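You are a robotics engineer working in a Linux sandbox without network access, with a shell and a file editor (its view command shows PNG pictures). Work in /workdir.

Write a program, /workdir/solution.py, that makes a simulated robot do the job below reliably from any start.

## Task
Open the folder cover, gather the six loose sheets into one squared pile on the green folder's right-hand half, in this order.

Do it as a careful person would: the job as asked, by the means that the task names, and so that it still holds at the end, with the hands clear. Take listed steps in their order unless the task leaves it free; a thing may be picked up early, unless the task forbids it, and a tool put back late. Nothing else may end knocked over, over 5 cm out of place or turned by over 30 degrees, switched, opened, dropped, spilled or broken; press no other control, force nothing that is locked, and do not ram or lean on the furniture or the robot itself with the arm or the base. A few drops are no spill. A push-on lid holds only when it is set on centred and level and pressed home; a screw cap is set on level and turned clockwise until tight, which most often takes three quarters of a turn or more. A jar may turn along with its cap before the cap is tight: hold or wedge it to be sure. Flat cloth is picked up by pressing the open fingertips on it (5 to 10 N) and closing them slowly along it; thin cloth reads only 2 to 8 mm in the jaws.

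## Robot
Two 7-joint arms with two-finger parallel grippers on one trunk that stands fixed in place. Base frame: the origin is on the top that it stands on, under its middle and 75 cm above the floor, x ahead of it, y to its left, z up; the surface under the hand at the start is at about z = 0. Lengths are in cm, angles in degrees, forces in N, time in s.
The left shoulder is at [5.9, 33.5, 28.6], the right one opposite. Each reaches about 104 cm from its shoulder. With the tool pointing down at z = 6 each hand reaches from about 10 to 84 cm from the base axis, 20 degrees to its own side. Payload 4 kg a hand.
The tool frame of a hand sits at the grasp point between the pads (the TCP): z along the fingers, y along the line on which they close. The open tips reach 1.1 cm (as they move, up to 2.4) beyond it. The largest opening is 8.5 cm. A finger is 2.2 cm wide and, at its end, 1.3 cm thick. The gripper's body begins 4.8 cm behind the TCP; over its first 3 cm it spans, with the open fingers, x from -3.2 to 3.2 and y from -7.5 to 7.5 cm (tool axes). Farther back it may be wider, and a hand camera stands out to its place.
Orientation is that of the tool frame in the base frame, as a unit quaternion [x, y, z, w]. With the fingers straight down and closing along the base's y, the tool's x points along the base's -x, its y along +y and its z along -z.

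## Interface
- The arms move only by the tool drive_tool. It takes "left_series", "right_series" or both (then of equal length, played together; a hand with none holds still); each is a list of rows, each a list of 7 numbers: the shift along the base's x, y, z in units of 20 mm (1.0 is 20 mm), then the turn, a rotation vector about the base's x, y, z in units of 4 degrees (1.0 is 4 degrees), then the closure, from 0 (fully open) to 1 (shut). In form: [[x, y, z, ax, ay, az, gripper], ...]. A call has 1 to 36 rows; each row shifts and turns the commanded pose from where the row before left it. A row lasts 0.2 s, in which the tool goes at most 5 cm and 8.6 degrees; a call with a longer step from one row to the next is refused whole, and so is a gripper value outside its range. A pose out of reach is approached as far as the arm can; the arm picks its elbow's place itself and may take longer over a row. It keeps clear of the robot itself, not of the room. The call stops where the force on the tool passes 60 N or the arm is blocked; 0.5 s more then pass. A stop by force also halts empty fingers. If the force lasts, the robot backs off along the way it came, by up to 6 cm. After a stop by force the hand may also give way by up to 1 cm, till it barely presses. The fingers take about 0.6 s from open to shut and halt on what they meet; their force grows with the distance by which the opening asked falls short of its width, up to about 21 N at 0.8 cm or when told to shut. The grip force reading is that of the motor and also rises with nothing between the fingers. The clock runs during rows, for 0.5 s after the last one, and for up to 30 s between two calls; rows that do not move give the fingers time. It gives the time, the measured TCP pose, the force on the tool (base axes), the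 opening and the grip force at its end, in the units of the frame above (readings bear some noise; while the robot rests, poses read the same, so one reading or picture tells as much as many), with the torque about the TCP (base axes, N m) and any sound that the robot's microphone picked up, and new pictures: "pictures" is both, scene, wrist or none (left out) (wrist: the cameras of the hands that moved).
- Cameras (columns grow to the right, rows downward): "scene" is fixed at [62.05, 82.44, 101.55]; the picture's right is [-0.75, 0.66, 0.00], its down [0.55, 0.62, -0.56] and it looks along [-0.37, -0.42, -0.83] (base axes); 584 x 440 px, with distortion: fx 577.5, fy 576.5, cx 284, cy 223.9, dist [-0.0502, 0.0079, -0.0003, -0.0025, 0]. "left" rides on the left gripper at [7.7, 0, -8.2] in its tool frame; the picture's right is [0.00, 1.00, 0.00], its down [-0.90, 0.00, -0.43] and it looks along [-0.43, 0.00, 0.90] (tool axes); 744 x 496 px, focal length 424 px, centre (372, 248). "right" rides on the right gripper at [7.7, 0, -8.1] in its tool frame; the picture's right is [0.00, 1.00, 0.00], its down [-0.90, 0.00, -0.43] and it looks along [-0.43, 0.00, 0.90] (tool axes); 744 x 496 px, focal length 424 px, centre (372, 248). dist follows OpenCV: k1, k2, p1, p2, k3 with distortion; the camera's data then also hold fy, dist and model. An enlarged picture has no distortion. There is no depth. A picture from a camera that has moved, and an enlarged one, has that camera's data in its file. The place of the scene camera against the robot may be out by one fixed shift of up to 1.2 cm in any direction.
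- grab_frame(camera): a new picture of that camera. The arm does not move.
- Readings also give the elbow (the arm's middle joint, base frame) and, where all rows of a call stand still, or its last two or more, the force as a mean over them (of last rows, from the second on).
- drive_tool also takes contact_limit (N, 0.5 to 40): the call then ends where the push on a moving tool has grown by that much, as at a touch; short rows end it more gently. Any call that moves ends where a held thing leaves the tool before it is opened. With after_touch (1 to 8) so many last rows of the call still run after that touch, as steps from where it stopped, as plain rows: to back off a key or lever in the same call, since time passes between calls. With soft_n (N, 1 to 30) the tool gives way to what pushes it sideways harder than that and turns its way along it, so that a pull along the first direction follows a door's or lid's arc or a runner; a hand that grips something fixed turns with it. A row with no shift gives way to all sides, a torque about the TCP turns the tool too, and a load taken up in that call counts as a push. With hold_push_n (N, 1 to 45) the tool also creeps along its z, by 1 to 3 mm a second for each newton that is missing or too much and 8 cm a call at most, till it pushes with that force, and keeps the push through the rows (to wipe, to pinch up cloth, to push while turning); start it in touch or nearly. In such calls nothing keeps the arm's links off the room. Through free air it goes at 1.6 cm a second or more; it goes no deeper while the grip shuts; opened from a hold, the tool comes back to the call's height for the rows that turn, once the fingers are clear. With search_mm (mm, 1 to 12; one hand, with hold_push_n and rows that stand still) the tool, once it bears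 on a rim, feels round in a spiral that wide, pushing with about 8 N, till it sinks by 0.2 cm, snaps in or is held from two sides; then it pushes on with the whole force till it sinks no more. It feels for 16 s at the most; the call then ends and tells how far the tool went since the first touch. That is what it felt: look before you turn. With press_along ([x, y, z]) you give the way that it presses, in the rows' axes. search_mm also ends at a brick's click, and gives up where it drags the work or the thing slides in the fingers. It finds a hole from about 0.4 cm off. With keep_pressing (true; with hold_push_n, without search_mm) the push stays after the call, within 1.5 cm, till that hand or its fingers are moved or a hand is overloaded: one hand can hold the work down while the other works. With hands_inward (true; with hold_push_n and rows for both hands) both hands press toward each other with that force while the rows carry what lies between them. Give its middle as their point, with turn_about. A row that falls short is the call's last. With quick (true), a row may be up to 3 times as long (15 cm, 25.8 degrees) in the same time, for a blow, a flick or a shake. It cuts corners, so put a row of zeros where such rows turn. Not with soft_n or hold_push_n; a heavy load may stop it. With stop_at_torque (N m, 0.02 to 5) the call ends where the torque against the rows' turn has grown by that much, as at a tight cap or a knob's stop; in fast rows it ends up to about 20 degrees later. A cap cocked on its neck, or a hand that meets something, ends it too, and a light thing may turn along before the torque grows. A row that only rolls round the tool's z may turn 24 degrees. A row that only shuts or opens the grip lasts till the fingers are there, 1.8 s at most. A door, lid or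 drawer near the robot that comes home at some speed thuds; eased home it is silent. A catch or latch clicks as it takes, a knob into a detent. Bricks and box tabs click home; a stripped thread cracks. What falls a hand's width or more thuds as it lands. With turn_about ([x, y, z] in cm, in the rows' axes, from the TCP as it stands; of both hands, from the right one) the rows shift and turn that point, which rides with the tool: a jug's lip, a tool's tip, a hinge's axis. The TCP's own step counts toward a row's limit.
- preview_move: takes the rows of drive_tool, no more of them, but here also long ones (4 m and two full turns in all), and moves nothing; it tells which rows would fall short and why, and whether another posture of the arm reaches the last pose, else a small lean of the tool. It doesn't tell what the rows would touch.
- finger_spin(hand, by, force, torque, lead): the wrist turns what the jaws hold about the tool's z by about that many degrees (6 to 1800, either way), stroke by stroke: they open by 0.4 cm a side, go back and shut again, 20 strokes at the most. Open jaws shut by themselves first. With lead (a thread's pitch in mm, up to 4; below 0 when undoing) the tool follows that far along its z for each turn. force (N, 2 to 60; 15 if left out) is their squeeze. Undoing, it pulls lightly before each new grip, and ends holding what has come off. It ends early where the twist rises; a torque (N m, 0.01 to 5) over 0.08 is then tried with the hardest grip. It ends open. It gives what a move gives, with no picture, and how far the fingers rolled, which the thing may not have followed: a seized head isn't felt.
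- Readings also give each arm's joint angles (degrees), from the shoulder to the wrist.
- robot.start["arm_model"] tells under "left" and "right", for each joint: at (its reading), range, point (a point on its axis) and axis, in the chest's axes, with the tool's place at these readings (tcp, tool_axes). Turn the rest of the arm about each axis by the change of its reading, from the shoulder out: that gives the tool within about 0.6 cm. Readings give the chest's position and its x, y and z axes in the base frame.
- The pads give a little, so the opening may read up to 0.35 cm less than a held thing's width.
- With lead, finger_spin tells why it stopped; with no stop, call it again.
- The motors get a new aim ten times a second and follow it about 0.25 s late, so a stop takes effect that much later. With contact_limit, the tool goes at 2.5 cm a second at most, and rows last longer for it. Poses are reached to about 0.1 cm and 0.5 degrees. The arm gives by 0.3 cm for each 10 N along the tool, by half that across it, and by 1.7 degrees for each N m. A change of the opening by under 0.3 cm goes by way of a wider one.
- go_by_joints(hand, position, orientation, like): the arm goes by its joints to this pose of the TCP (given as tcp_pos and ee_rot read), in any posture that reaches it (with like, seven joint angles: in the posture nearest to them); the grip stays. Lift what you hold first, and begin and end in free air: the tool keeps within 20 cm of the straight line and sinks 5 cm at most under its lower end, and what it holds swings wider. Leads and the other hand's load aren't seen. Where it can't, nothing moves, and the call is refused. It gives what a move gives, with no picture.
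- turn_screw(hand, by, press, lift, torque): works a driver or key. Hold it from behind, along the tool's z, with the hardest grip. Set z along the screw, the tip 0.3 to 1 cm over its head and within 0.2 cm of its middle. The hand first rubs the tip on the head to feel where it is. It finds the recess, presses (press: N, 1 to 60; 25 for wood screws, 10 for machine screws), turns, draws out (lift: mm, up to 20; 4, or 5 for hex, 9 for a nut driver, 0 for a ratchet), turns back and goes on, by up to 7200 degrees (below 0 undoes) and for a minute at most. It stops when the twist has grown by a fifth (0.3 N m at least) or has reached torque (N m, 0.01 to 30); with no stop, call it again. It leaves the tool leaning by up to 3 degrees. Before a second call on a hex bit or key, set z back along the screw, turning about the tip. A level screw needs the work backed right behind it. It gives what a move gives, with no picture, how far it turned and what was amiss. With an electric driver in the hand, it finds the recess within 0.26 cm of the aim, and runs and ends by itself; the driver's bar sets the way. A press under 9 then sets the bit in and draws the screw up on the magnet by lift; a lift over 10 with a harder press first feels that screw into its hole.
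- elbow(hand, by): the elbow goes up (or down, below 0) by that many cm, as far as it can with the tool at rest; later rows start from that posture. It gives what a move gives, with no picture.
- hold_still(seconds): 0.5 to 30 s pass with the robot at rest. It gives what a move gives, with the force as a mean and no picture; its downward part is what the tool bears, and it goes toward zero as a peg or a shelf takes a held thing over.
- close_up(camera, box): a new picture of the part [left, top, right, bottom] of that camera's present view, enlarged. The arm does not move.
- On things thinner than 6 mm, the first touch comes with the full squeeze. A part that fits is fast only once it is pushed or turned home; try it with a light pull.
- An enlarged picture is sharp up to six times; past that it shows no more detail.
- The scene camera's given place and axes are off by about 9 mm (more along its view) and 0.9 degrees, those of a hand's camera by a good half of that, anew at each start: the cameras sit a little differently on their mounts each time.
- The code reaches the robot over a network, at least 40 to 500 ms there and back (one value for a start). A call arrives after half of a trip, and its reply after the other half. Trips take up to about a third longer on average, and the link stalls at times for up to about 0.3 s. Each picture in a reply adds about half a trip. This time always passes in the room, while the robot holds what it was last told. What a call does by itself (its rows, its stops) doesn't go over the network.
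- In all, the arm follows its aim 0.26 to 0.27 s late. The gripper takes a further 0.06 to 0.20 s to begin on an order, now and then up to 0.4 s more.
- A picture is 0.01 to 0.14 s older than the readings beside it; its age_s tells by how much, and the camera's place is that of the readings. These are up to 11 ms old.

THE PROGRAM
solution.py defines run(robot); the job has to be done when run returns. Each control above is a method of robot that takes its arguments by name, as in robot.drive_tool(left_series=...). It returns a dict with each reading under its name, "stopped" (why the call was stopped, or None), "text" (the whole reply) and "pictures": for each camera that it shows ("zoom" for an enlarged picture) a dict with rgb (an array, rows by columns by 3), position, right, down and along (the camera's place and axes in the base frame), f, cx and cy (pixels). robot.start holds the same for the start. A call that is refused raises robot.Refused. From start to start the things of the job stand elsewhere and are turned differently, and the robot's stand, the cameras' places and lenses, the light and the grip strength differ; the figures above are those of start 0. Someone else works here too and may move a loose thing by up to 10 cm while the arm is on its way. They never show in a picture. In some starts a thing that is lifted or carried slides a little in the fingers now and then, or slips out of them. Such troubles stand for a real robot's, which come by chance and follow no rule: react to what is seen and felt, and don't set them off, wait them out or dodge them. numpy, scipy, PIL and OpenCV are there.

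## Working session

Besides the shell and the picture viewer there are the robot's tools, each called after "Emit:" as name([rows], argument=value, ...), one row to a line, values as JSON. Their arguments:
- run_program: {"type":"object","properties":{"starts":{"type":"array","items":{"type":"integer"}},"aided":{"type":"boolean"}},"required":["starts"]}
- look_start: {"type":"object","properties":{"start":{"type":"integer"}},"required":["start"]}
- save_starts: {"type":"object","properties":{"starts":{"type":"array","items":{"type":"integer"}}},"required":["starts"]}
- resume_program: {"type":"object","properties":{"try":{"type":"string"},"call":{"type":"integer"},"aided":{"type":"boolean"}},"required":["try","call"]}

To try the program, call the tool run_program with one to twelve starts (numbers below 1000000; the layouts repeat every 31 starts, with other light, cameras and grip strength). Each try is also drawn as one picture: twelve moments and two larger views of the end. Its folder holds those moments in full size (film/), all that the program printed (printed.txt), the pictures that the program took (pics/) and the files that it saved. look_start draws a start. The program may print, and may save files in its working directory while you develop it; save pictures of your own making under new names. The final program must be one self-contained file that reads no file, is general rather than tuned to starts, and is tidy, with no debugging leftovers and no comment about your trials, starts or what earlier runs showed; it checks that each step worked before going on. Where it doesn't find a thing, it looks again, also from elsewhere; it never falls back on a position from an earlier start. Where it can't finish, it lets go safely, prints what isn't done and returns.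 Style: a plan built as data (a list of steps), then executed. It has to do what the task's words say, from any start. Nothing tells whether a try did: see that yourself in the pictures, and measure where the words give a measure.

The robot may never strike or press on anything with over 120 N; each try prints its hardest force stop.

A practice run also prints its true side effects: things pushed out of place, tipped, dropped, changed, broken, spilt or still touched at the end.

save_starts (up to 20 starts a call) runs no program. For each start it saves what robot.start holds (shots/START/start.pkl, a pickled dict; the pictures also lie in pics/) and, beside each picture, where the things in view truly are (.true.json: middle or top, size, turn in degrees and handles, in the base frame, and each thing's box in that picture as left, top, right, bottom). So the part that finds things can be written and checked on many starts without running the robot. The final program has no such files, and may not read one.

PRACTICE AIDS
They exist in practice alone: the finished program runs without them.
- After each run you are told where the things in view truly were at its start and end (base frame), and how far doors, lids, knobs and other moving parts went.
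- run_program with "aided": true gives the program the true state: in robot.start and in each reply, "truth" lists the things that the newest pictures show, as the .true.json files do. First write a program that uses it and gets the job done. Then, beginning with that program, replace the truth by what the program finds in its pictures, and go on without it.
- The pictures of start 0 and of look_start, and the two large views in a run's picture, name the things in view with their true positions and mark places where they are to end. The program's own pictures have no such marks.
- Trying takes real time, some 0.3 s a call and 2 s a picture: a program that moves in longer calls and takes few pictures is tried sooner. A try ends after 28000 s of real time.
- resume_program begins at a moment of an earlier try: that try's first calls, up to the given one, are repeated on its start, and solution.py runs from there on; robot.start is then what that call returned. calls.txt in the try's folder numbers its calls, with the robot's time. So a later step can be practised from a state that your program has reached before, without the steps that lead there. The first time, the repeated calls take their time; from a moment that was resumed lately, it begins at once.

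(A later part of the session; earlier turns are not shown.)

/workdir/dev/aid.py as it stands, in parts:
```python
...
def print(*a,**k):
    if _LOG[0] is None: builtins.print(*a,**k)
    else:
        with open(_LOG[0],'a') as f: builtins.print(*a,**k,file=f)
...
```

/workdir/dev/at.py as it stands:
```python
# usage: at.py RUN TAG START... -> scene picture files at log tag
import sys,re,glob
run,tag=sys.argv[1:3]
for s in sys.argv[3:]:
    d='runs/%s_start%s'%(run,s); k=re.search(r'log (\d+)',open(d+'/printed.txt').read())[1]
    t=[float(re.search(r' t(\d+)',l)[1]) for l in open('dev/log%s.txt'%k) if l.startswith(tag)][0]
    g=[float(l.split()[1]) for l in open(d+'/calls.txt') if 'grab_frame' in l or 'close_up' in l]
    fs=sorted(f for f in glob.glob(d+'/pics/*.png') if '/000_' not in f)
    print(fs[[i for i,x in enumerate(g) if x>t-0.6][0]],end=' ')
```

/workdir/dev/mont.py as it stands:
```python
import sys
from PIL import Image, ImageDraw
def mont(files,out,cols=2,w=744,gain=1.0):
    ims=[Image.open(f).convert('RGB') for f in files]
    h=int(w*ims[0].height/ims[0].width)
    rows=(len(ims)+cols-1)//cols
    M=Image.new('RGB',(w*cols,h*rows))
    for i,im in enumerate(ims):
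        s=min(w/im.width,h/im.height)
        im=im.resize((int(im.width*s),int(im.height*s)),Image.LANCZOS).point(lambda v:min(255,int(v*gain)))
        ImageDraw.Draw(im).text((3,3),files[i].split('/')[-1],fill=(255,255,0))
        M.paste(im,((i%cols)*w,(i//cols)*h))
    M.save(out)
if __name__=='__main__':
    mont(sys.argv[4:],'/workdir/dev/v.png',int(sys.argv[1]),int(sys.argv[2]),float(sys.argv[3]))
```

View /workdir/dev/v.png

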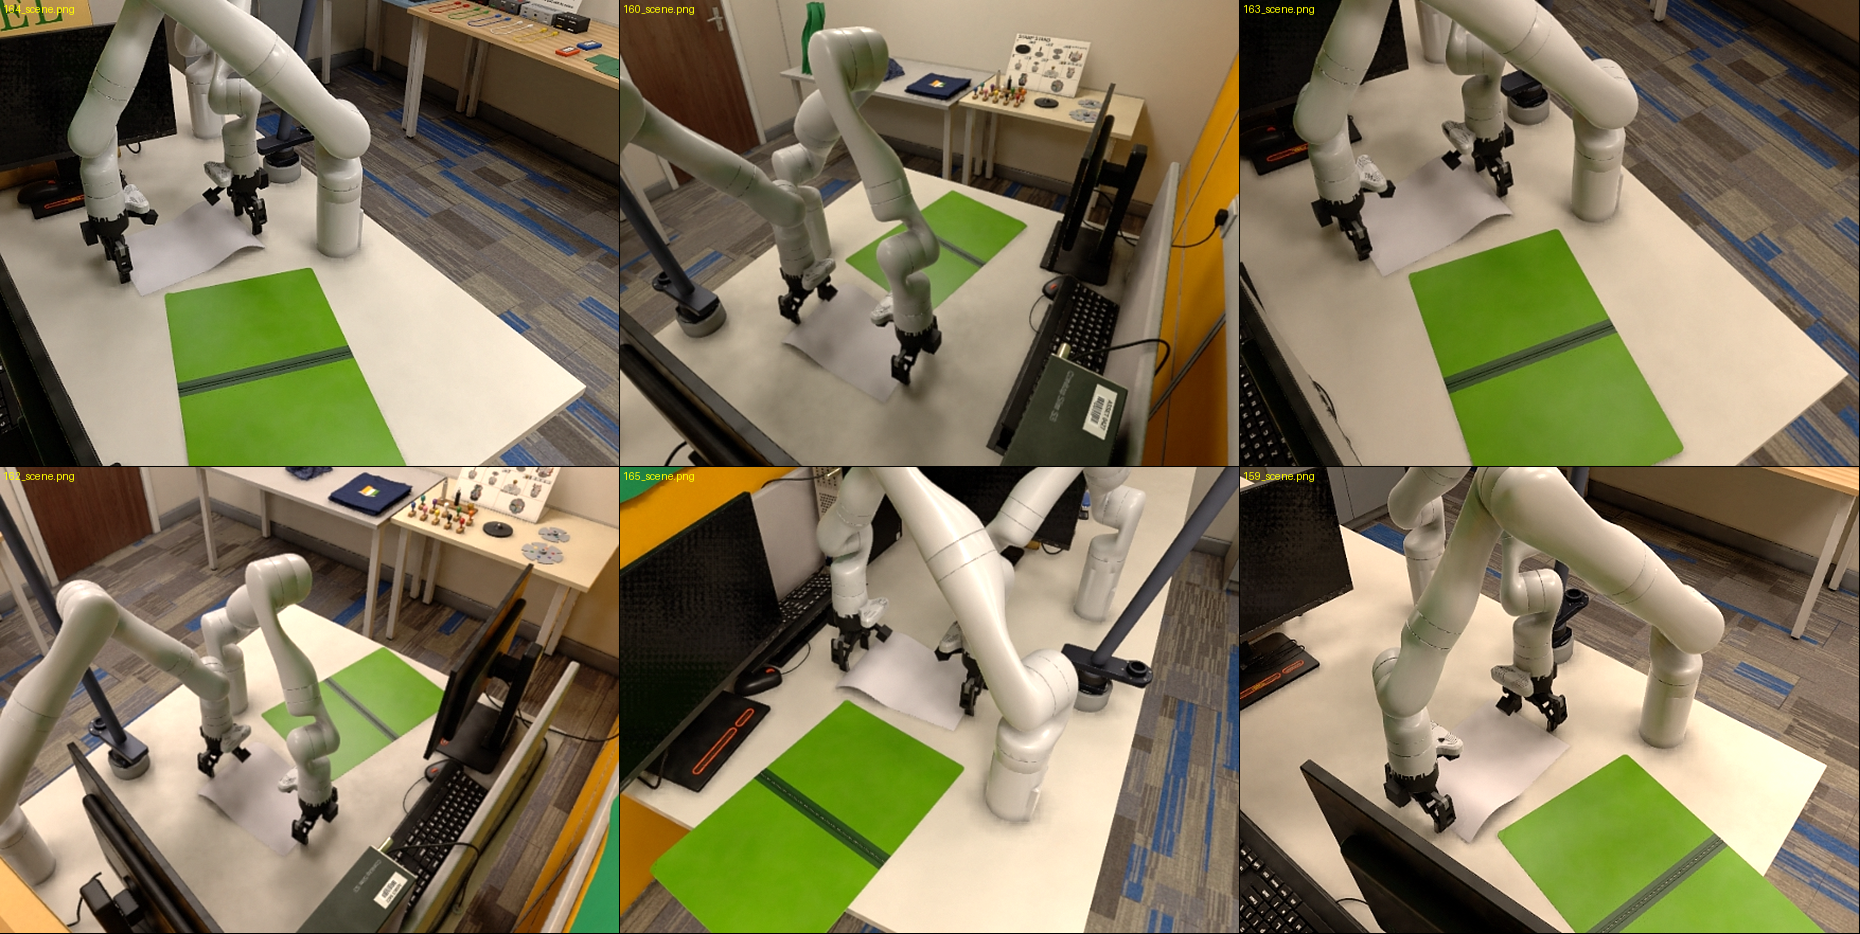

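```bash
cd /workdir && python dev/mont.py 3 620 1.4 $(for t in "closed 90/2.5" "steered by 123" "up " "70 " "open" "closed 0/1.8"; do python dev/at.py 026 "$t" 6; done); grep -E "^closed (90/2.5|0/1.8)" dev/log0.txt | head -2; grep STOP dev/log0.txt | head -1 | cut -c150-400
```

```text
closed 90/2.5 t76 (39.50 6.75 a5.8 z0.1) (42.25 5.55 a10.7 z0.1) (38.50 3.30 a-4.8 z0.6) (41.90 4.30 a1.9 z0.6) (31.75 3.95 a-0.2 z0.7) (29.88 3.20 a9.1 z0.7)
closed 0/1.8 t196 (45.55 12.55 a18.9 z1.0) (45.77 10.25 a21.8 z0.3) (42.55 7.38 a6.5 z0.2) (45.30 8.68 a15.1 z0.2) (35.75 6.30 a12.7 z0.3) (35.00 5.50 a18.7 z0.3)
he mea [] {'left': array([  68.8,   10.2,    5.3, -360. ,   -3. ,   -0.3,    0. ]), 'right': array([  17.1,   10.6,    1.2, -179.9,   -2.1,   -0.1,    0. ])}
```

View /workdir/dev/v.png

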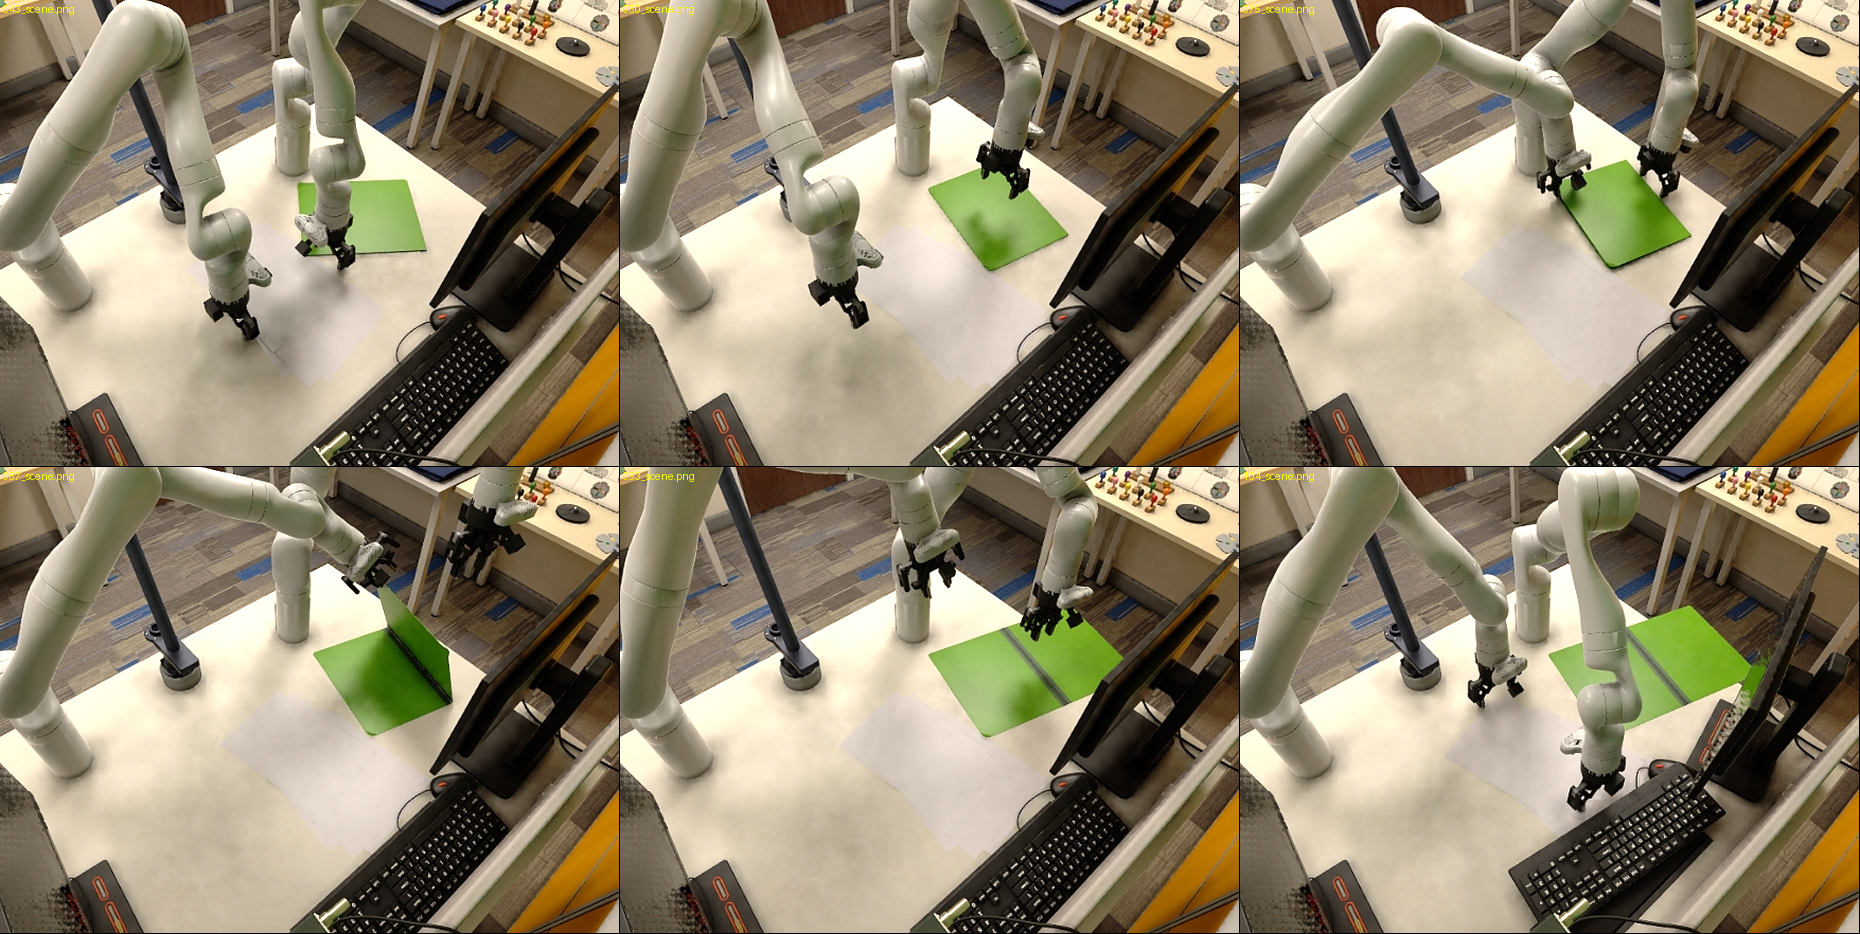

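```bash
cd /workdir && cat dev/tab.py | head -12; ls shots/0 shots/0/pics; cat shots/0/pics/000_left.json; python - <<'E'
import pickle
s=pickle.load(open('/workdir/shots/3/start.pkl','rb')); print(s.keys()); print({k:(v.shape if k=='rgb' else v) for k,v in s['pictures']['left'].items()})
for i in range(31):
    s=pickle.load(open('/workdir/shots/%d/start.pkl'%i,'rb')); print(i,[round(x) for x in s['left_tcp_pos']],[round(x) for x in s['right_tcp_pos']],s['pictures']['left']['rgb'].shape[:2],round(s['pictures']['left']['f']),'dist' in s['pictures']['left'],end=' | ')
E
```

```text
import json,pickle,numpy as np
def truth(s):
    out={}
    for c in ('scene','left','right'):
        d=json.load(open(f'shots/{s}/pics/000_{c}.true.json'))
        for t in d['things']:
            out[(t['name'],tuple(t['centre']))]=t
    return list(out.values())
if __name__=='__main__':
  for s in range(31):
    d=pickle.load(open(f'shots/{s}/start.pkl','rb'))
    print('==',s,'L',d['left_tcp_pos'],'R',d['right_tcp_pos'],'scene',d['pictures']['scene']['position'],d['pictures']['scene']['f'],d['pictures']['left']['f'],d['pictures']['left']['rgb'].shape)
shots/0:
pics
start.pkl

shots/0/pics:
000_left.json
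000_left.png
000_left.true.json
000_right.json
000_right.png
000_right.true.json
000_scene.json
000_scene.png
000_scene.true.json
{"position": [25.1, 43.21, 55.39], "right": [-0.0, 1.0, 0.0005], "down": [0.9033, -0.0002, 0.429], "along": [0.429, 0.0004, -0.9033], "f": 424.1, "cx": 372.0, "cy": 248.0, "age_s": 0.045}dict_keys(['stopped', 'text', 'time_s', 'left_tcp_pos', 'left_ee_rot', 'left_contact_force', 'left_ft_torque', 'left_opening', 'left_grasp_force', 'left_joint angles', 'left_elbow', 'right_tcp_pos', 'right_ee_rot', 'right_contact_force', 'right_ft_torque', 'right_opening', 'right_grasp_force', 'right_joint angles', 'right_elbow', 'chest position', 'chest axes', 'pictures'])
{'position': array([23.91, 33.26, 50.26]), 'right': array([ 1.e-03,  1.e+00, -4.e-04]), 'down': array([ 9.025e-01, -7.000e-04,  4.308e-01]), 'along': array([ 4.308e-01, -7.000e-04, -9.025e-01]), 'f': 424.1, 'cx': 372.0, 'cy': 248.0, 'age_s': 0.107, 'rgb': (496, 744, 3)}
0 [33, 43, 47] [37, 5, 39] (496, 744) 424 False | 1 [17, 66, 42] [37, 7, 35] (496, 744) 424 False | 2 [33, 50, 39] [37, 3, 40] (496, 744) 424 False | 3 [32, 33, 42] [38, 1, 35] (496, 744) 424 False | 4 [36, 46, 44] [37, 4, 40] (496, 744) 424 False | 5 [17, 66, 38] [37, 5, 45] (496, 744) 424 False | 6 [31, 34, 43] [38, 0, 35] (496, 744) 424 False | 7 [33, 43, 47] [45, 8, 35] (496, 744) 424 False | 8 [25, 28, 47] [38, 3, 41] (496, 744) 424 False | 9 [30, 45, 47] [37, 6, 35] (496, 744) 424 False | 10 [31, 45, 41] [37, 5, 35] (496, 744) 424 False | 11 [17, 66, 42] [37, 5, 48] (496, 744) 424 False | 12 [30, 46, 43] [38, 1, 45] (496, 744) 424 False | 13 [39, 49, 38] [38, 2, 35] (496, 744) 424 False | 14 [17, 66, 38] [38, 0, 47] (496, 744) 424 False | 15 [40, 48, 40] [37, 5, 35] (496, 744) 424 False | 16 [35, 52, 38] [37, 7, 35] (496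, 744) 424 False | 17 [35, 52, 39] [37, 5, 44] (496, 744) 424 False | 18 [40, 48, 41] [37, 7, 35] (496, 744) 424 False | 19 [30, 34, 43] [37, 6, 35] (496, 744) 424 False | 20 [6, 68, 39] [37, 7, 35] (496, 744) 424 False | 21 [25, 28, 47] [46, 3, 38] (496, 744) 424 False | 22 [38, 50, 43] [46, 1, 40] (496, 744) 424 False | 23 [17, 66, 43] [37, 3, 41] (496, 744) 424 False | 24 [30, 45, 46] [37, 3, 41] (496, 744) 424 False | 25 [17, 66, 42] [38, 0, 45] (496, 744) 424 False | 26 [32, 44, 48] [37, 5, 35] (496, 744) 424 False | 27 [33, 44, 43] [38, 1, 44] (496, 744) 424 False | 28 [42, 46, 40] [37, 6, 35] (496, 744) 424 False | 29 [37, 50, 40] [38, 1, 45] (496, 744) 424 False | 30 [30, 45, 46] [37, 5, 47] (496, 744) 424 False | 
```

```bash
cd /workdir && cat > dev/chroma.py <<'E'
import pickle,numpy as np,cv2,sys
def plan(pic,x=(0,80),y=(-45,95),res=4):
    X,Y=np.meshgrid(np.arange(x[0],x[1],1/res),np.arange(y[0],y[1],1/res),indexing='ij')
    d=np.stack([X,Y,0*X],-1)-pic['position']; z=np.maximum(d@pic['along'],1e-3)
    u=pic['cx']+pic['f']*(d@pic['right'])/z; v=pic['cy']+pic['f']*(d@pic['down'])/z
    return cv2.remap(pic['rgb'],u.astype('f4'),v.astype('f4'),cv2.INTER_LINEAR)
rows=[]
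for s in map(int,sys.argv[1:]):
    st=pickle.load(open('/workdir/shots/%d/start.pkl'%s,'rb')); pic=st['pictures']['right']; im=pic['rgb']
    g=cv2.GaussianBlur(im.astype('f4'),(0,0),2)+2; l=np.log(g)
    b=l[...,2]-(l[...,0]+l[...,1])/2; r=l[...,0]-l[...,1]
    m=g.min(2)>60
    f=lambda c,k:cv2.cvtColor(np.clip(128+(c-np.median(c[m]))*k,0,255).astype('u1'),cv2.COLOR_GRAY2RGB)
    rows.append(cv2.resize(np.vstack([im,f(b,900),f(r,1800)]),None,fx=.42,fy=.42,interpolation=cv2.INTER_AREA))
cv2.imwrite('/workdir/dev/v.png',np.hstack(rows)[...,::-1])
E
python dev/chroma.py 0 1 5 9 14 28 && cp dev/v.png dev/v2.png && python dev/chroma.py 3 11 17 20 23 30 && python -c "
import cv2,numpy as np
cv2.imwrite('/workdir/dev/v.png',np.vstack([cv2.imread('/workdir/dev/v2.png'),cv2.imread('/workdir/dev/v.png')]))"
```

```text
(no output)
```

View /workdir/dev/v.png

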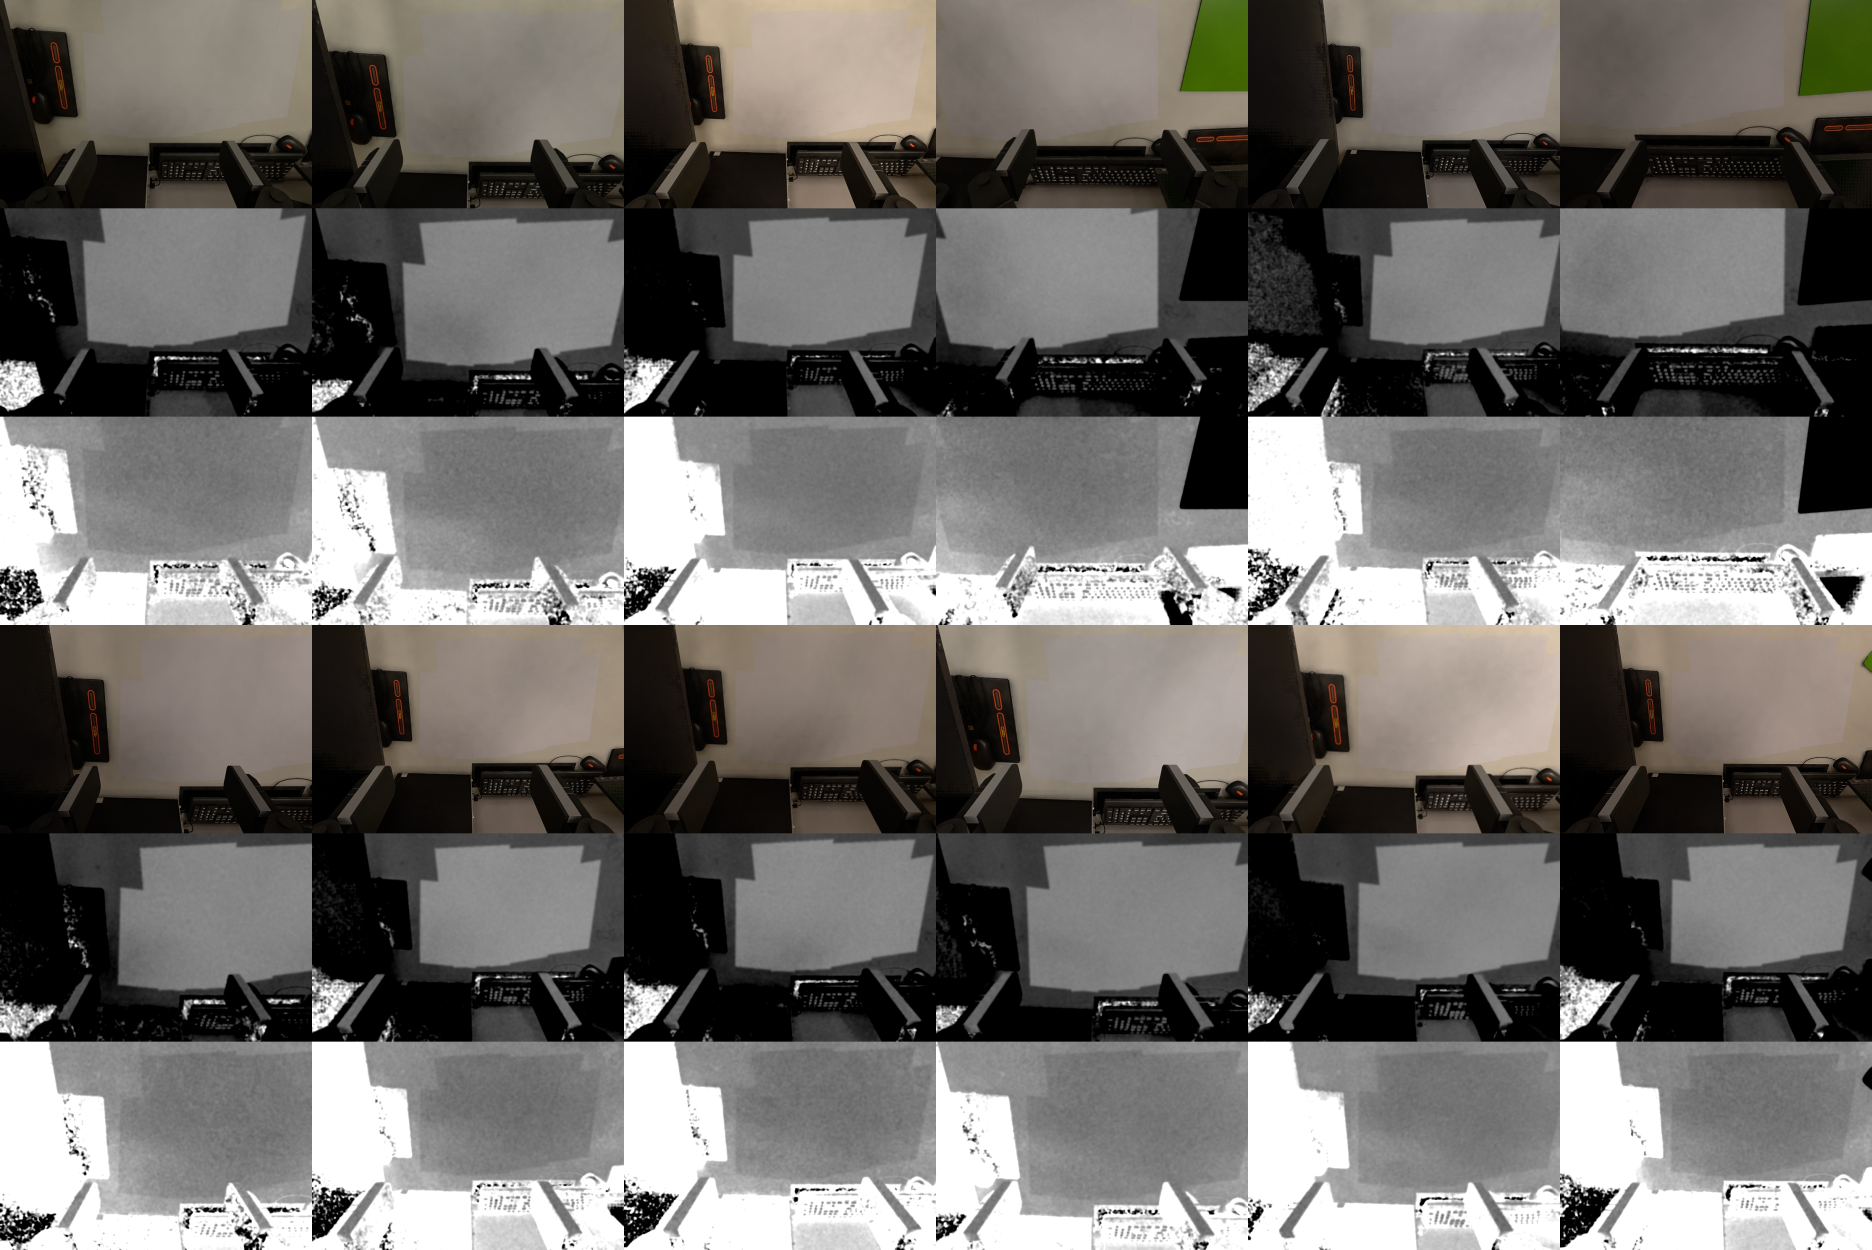

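```bash
cd /workdir && cat dev/fake.py dev/kin.py; grep -o "'range': [^]]*]" runs/004_start0/printed.txt | head -14 | tr '\n' ' '
```

```text
import sys
exec(open('/workdir/dev/kin.py').read().split("if __name__")[0])
LIM=np.array([[-175,175],[-126,126],[-175,175],[2,145],[-175,175],[-117,117],[-175,175]])
def boxd(p,c,yaw,half,z0,z1):
    d=p[:,:2]-c; q=np.c_[abs(d@unit(yaw))-half[0],abs(d@unit(yaw+90))-half[1],np.maximum(z0-p[:,2],p[:,2]-z1)]
BOX={'rmon':((42,-24.7),-3.4,(26.8,1.3),9.3,42),'rstand':((43.2,-26.9),-3,(11.8,8.9),0,1.3),'lmon':((63.7,65.4),93.3,(25.2,1.3),9.3,42),'lstand':((67.3,66),93,(11.8,8.9),0,1.3),'tower':((74.6,-10),88,(16.6,4.6),0,34),'keyb':((73,28),90,(22,7),0,4.5),'mouse':((66.8,49),57,(6,3.2),0,3.6)}
def spheres(h,q):
    p,r,Pj,A=fk(h,q); S=SHOULDER[h]; E=Pj[3]; W=Pj[5]
    pts=[np.linspace(S,E,12),np.linspace(E,W,9),np.linspace(W,p+r.apply([0,0,-12]),6),p+r.apply([[0,y,-6.5] for y in (-4.5,0,4.5)]),p+r.apply([[7.7,0,-8.2]]),p+r.apply([[0,4.7,0],[0,-4.7,0]])]
    rad=[4.6,4.4,4.6,3.2,3.0,1.1]; names=['upper','fore','wrist','body','cam','tip']
    return np.vstack(pts),np.concatenate([[a]*len(x) for a,x in zip(rad,pts)]),sum([[a]*len(x) for a,x in zip(names,pts)],[])
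class Fake:
    class Refused(Exception): pass
    def __init__(s,off,start):
        s.off=np.array(off); s.q={}; s.cmd={}; s.g={L:0,R:0}; s.t=0; s.worst={}; s.tag='start'; s.calls=0; s.sw=[]
        for h in (L,R):
            q=np.array(start[h+'_joint angles'],float); s.q[h]=ik(h,q,np.array(start[h+'_tcp_pos']),Rot.from_quat(start[h+'_ee_rot']),it=6); s.cmd[h]=[np.array(start[h+'_tcp_pos']),Rot.from_quat(start[h+'_ee_rot'])]
        s.start=s.read()
    def read(s,stopped=None):
        o=dict(stopped=stopped,text='',time_s=s.t)
        for h in (L,R):
            p,r,Pj,A=fk(h,s.q[h]); o.update({h+'_tcp_pos':p,h+'_ee_rot':r.as_quat(),h+'_joint angles':s.q[h],h+'_elbow':Pj[3],h+'_opening':gap(s.g[h]),h+'_contact_force':[1,-5,0]})
        return o
    def note(s,k,v,info=''):
        k=(s.tag,k)
        if v<s.worst.get(k,(99,))[0]: s.worst[k]=(round(float(v),1),info)
    def check(s,hands):
        SP={h:spheres(h,s.q[h]) for h in (L,R)}
        for h in hands:
            p,r,n=SP[h]; info=np.round(s.cmd[h][0]).tolist()
            for name,(c,yaw,half,z0,z1) in BOX.items():
                d=boxd(p,np.array(c)+s.off,yaw,half,z0,z1)-r; i=d.argmin(); s.note(h[0]+' '+name,d[i],(n[i],info))
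            d=np.linalg.norm(p[:,:2],axis=1)-1.8-r; i=d.argmin(); s.note(h[0]+' pole',d[i],(n[i],info))
            for hh in (L,R):
                d=(np.linalg.norm(np.c_[p[:,:2]-SHOULDER[hh][:2],np.maximum(p[:,2]-30,0)],axis=1)-5-r)[21:]; i=d.argmin(); s.note(h[0]+' column',d[i],(n[21+i],info))
            m=np.minimum(s.q[h]-LIM[:,0],LIM[:,1]-s.q[h]); m[3]=min(145-s.q[h][3],s.q[h][3]-20); s.note(h[0]+' joint',m.min()-2,(m.argmin()+1,round(s.q[h][m.argmin()]),info))
            if not getattr(s,'quiet',0): s.note(h[0]+' ikerr',5-10*np.linalg.norm(fk(h,s.q[h])[0]-s.cmd[h][0]),info)
        d=np.linalg.norm(SP[L][0][:,None]-SP[R][0],axis=2)-SP[L][1][:,None]-SP[R][1]; i,j=np.unravel_index(d.argmin(),d.shape); s.note('arms',d[i,j],(SP[L][2][i],SP[R][2][j],np.round(s.cmd[L][0]).tolist(),np.round(s.cmd[R][0]).tolist()))
    def drive_tool(s,left_series=None,right_series=None,**k):
        ser={h:x for h,x in ((L,left_series),(R,right_series)) if x}; n=len(list(ser.values())[0]); assert n<=36
        for i in range(n):
            for h,rows in ser.items():
                r=np.array(rows[i]); assert np.linalg.norm(r[:3])<=2.5 and np.linalg.norm(r[3:6])<=2.15,r
                for _ in range(2):
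                    s.cmd[h]=[s.cmd[h][0]+r[:3],Rot.from_rotvec(r[3:6]*2,degrees=True)*s.cmd[h][1]]; s.q[h]=ik(h,s.q[h],*s.cmd[h],it=2)
                s.g[h]=r[6]
            s.check(ser)
        s.t+=0.2*n+0.7; s.calls+=1
        if R in ser: s.trace('drive')
        return s.read()
    def elbow(s,hand,by):
        h=hand; z1=fk(h,s.q[h])[2][3][2]+by
        for _ in range(200):
            p0,r0,Pj,A=fk(h,s.q[h]); J=np.vstack([np.cross(A,p0-Pj).T/100,A.T]); n=np.linalg.svd(J)[2][-1]
            dz=fk(h,s.q[h]+n*0.5)[2][3][2]-Pj[3][2]; 
            if (z1-Pj[3][2])*by<=0: break
            s.q[h]=ik(h,s.q[h]+n*1.5*np.sign(dz*by),*s.cmd[h],it=1); s.check([h])
        s.trace('elbow'); s.t+=2; s.calls+=1
        return s.read()
    def go_by_joints(s,hand,position,orientation,like):
        h=hand; s.cmd[h]=[np.array(position),Rot.from_quat(orientation)]; q=ik(h,like,*s.cmd[h],it=6); s.quiet=True
        s.note(h[0]+' jump',6-abs(q-s.q[h]).max()/40,(s.q[h].round().tolist(),q.round().tolist())); z0=min(fk(h,s.q[h])[0][2],position[2])
        for qq in np.linspace(s.q[h],q,14):
            s.q[h]=qq; s.check([h]); s.note(h[0]+' low',fk(h,qq)[0][2]-2.5,np.round(position).tolist())
        if h==R: s.trace('joints')
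        s.quiet=False; s.t+=3; s.calls+=1
        return s.read()
    def trace(s,w):
        import os
        if s.tag in os.environ.get('TR',''):
            p,r,n=SP=spheres(R,s.q[R]); c,yaw,half,z0,z1=BOX['rmon']; d=(boxd(p,np.array(c)+s.off,yaw,half,z0,z1)-r).min()
            print('     ',s.tag,w,s.cmd[R][0].round(),s.q[R].round(),'mon %.1f pole %.1f'%(d,(np.linalg.norm(p[:,:2],axis=1)-1.8-r).min()))
    def hold_still(s,seconds): return s.read()
    def report(s,lim=2):
        for k,v in s.worst.items():
            if v[0]<lim and 'jump' not in k[1]: print('  ',k,v)
        print('   time',round(s.t),'calls',s.calls)
import pickle,numpy as np
exec(open('/workdir/dev/motion.py').read())
M={R:{'at': [51.72, 24.74, 2.9, 60.34, -1.22, 94.87, 130.78],'point': [[6.0, -33.0, -12.83], [6.42, -33.33, 0.0], [12.38, -26.82, 19.11], [17.35, -19.49, 38.2], [30.44, -3.35, 39.99], [37.32, 4.65, 40.9], [37.32, 4.68, 24.16]], 'axis': [[0.0, 0.0, 1.0], [-0.785, 0.6195, 0.0], [-0.2593, -0.3285, -0.9082], [-0.7556, 0.6547, -0.0211], [-0.651, -0.7542, -0.0863], [-0.757, 0.6534, 0.0001], [-0.0008, -0.0011, 1.0]], 'tcp': [37.33, 4.7, 9.95], 'tool_axes': [[-1.0, 0.0004, -0.0008], [0.0004, 1.0, 0.0011], [0.0008, 0.0011, -1.0]]}}
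M[L]=dict(at=M[R]['at'],point=np.array(M[R]['point'])*[1,-1,1],axis=np.array(M[R]['axis'])*[-1,1,-1],tcp=np.array(M[R]['tcp'])*[1,-1,1],tool_axes=np.diag([-1.,1,-1]))
CH=np.array([0,0,28.55])
def fk(h,q):
    m=M[h]; Rr=Rot.identity(); t=np.zeros(3); P=[];A=[]
    for pt,ax,at,qq in zip(np.array(m['point']),np.array(m['axis']),m['at'],q):
        P.append(Rr.apply(pt)+t+CH); A.append(Rr.apply(ax)); r=Rot.from_rotvec(ax/np.linalg.norm(ax)*np.radians(qq-at))
        t=Rr.apply(pt-r.apply(pt))+t; Rr=Rr*r
    return Rr.apply(m['tcp'])+t+CH,Rr*Rot.from_matrix(np.array(m['tool_axes']).T),np.array(P),np.array(A)
def ik(h,q,p,r,w=np.ones(7),it=3):
    q=np.array(q,float)
    for _ in range(it):
        p0,r0,P,A=fk(h,q); J=np.vstack([np.cross(A,p0-P).T/100,A.T]); e=np.r_[(p-p0)/100,(r*r0.inv()).as_rotvec()]
        q+=np.degrees(w*(J.T@np.linalg.solve(J*w@J.T+1e-5*np.eye(6),e)))
    return q
def path(h,q,a,b,w=np.ones(7)):
    n=int(max(np.linalg.norm((b-a)[:3])/1.5,np.linalg.norm((b-a)[3:6])/4))+1; out=[]
    for c in np.linspace(a,b,n+1)[1:]: q=ik(h,q,c[:3],orient(*c[3:6]),w,2); out.append(q)
    return out
if __name__=='__main__':
    np.set_printoptions(precision=1,suppress=True,linewidth=200)
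    seq=[([37.33,4.67,38.55,0],[51.7,24.7,2.9,60.3,-1.2,94.9,130.8]),([33,10,36,-90],[68.1,27.6,19.2,61.6,-8.7,92.2,38.7]),None,([33,10,36,-90],[89.2,36.5,67.2,62.7,-33.8,99.5,57.0]),
    ([38,0,10,-90],[81.3,45.8,57.9,101.9,-45.1,59.0,84.3]),([38,-5,5,-270],[86.2,68.6,84.5,111.6,-71.8,77.4,-67.7]),([20,9,5,0],[97.2,42.9,39.0,108.0,-38.7,42.8,143.8]),([20,9,5,-180],[105.5,48.7,54.2,108.1,-51.1,51.5,-25.8]),([33,20,5,0],[67.5,52.7,8.8,72.5,-8.6,55.1,122.9]),([27,26,8,8],[73.9,54.8,7.9,61.9,-7.0,63.6,121.7]),([33,30,5,-270],[82.5,72.6,57.0,43.4,-53.8,81.9,-137.1]),([38,-5,5,-270],[77.8,49.7,59.0,112.2,-55.8,52.5,-79.1]),([38,-5,5,-90],[49.6,37.2,12.7,110.5,-14.0,33.7,62.6]),([25,0,30,-90],[72.4,10.4,14.9,96.6,-2.7,73.3,33.3])]
    for s,e in zip(seq,seq[1:]):
        if s and e: print(e[0],path(R,s[1],np.r_[s[0],0,0],np.r_[e[0],0,0])[-1],np.array(e[1]))
'range': [[-175.0, 175.0] 'range': [[-175.0, 175.0] 
```

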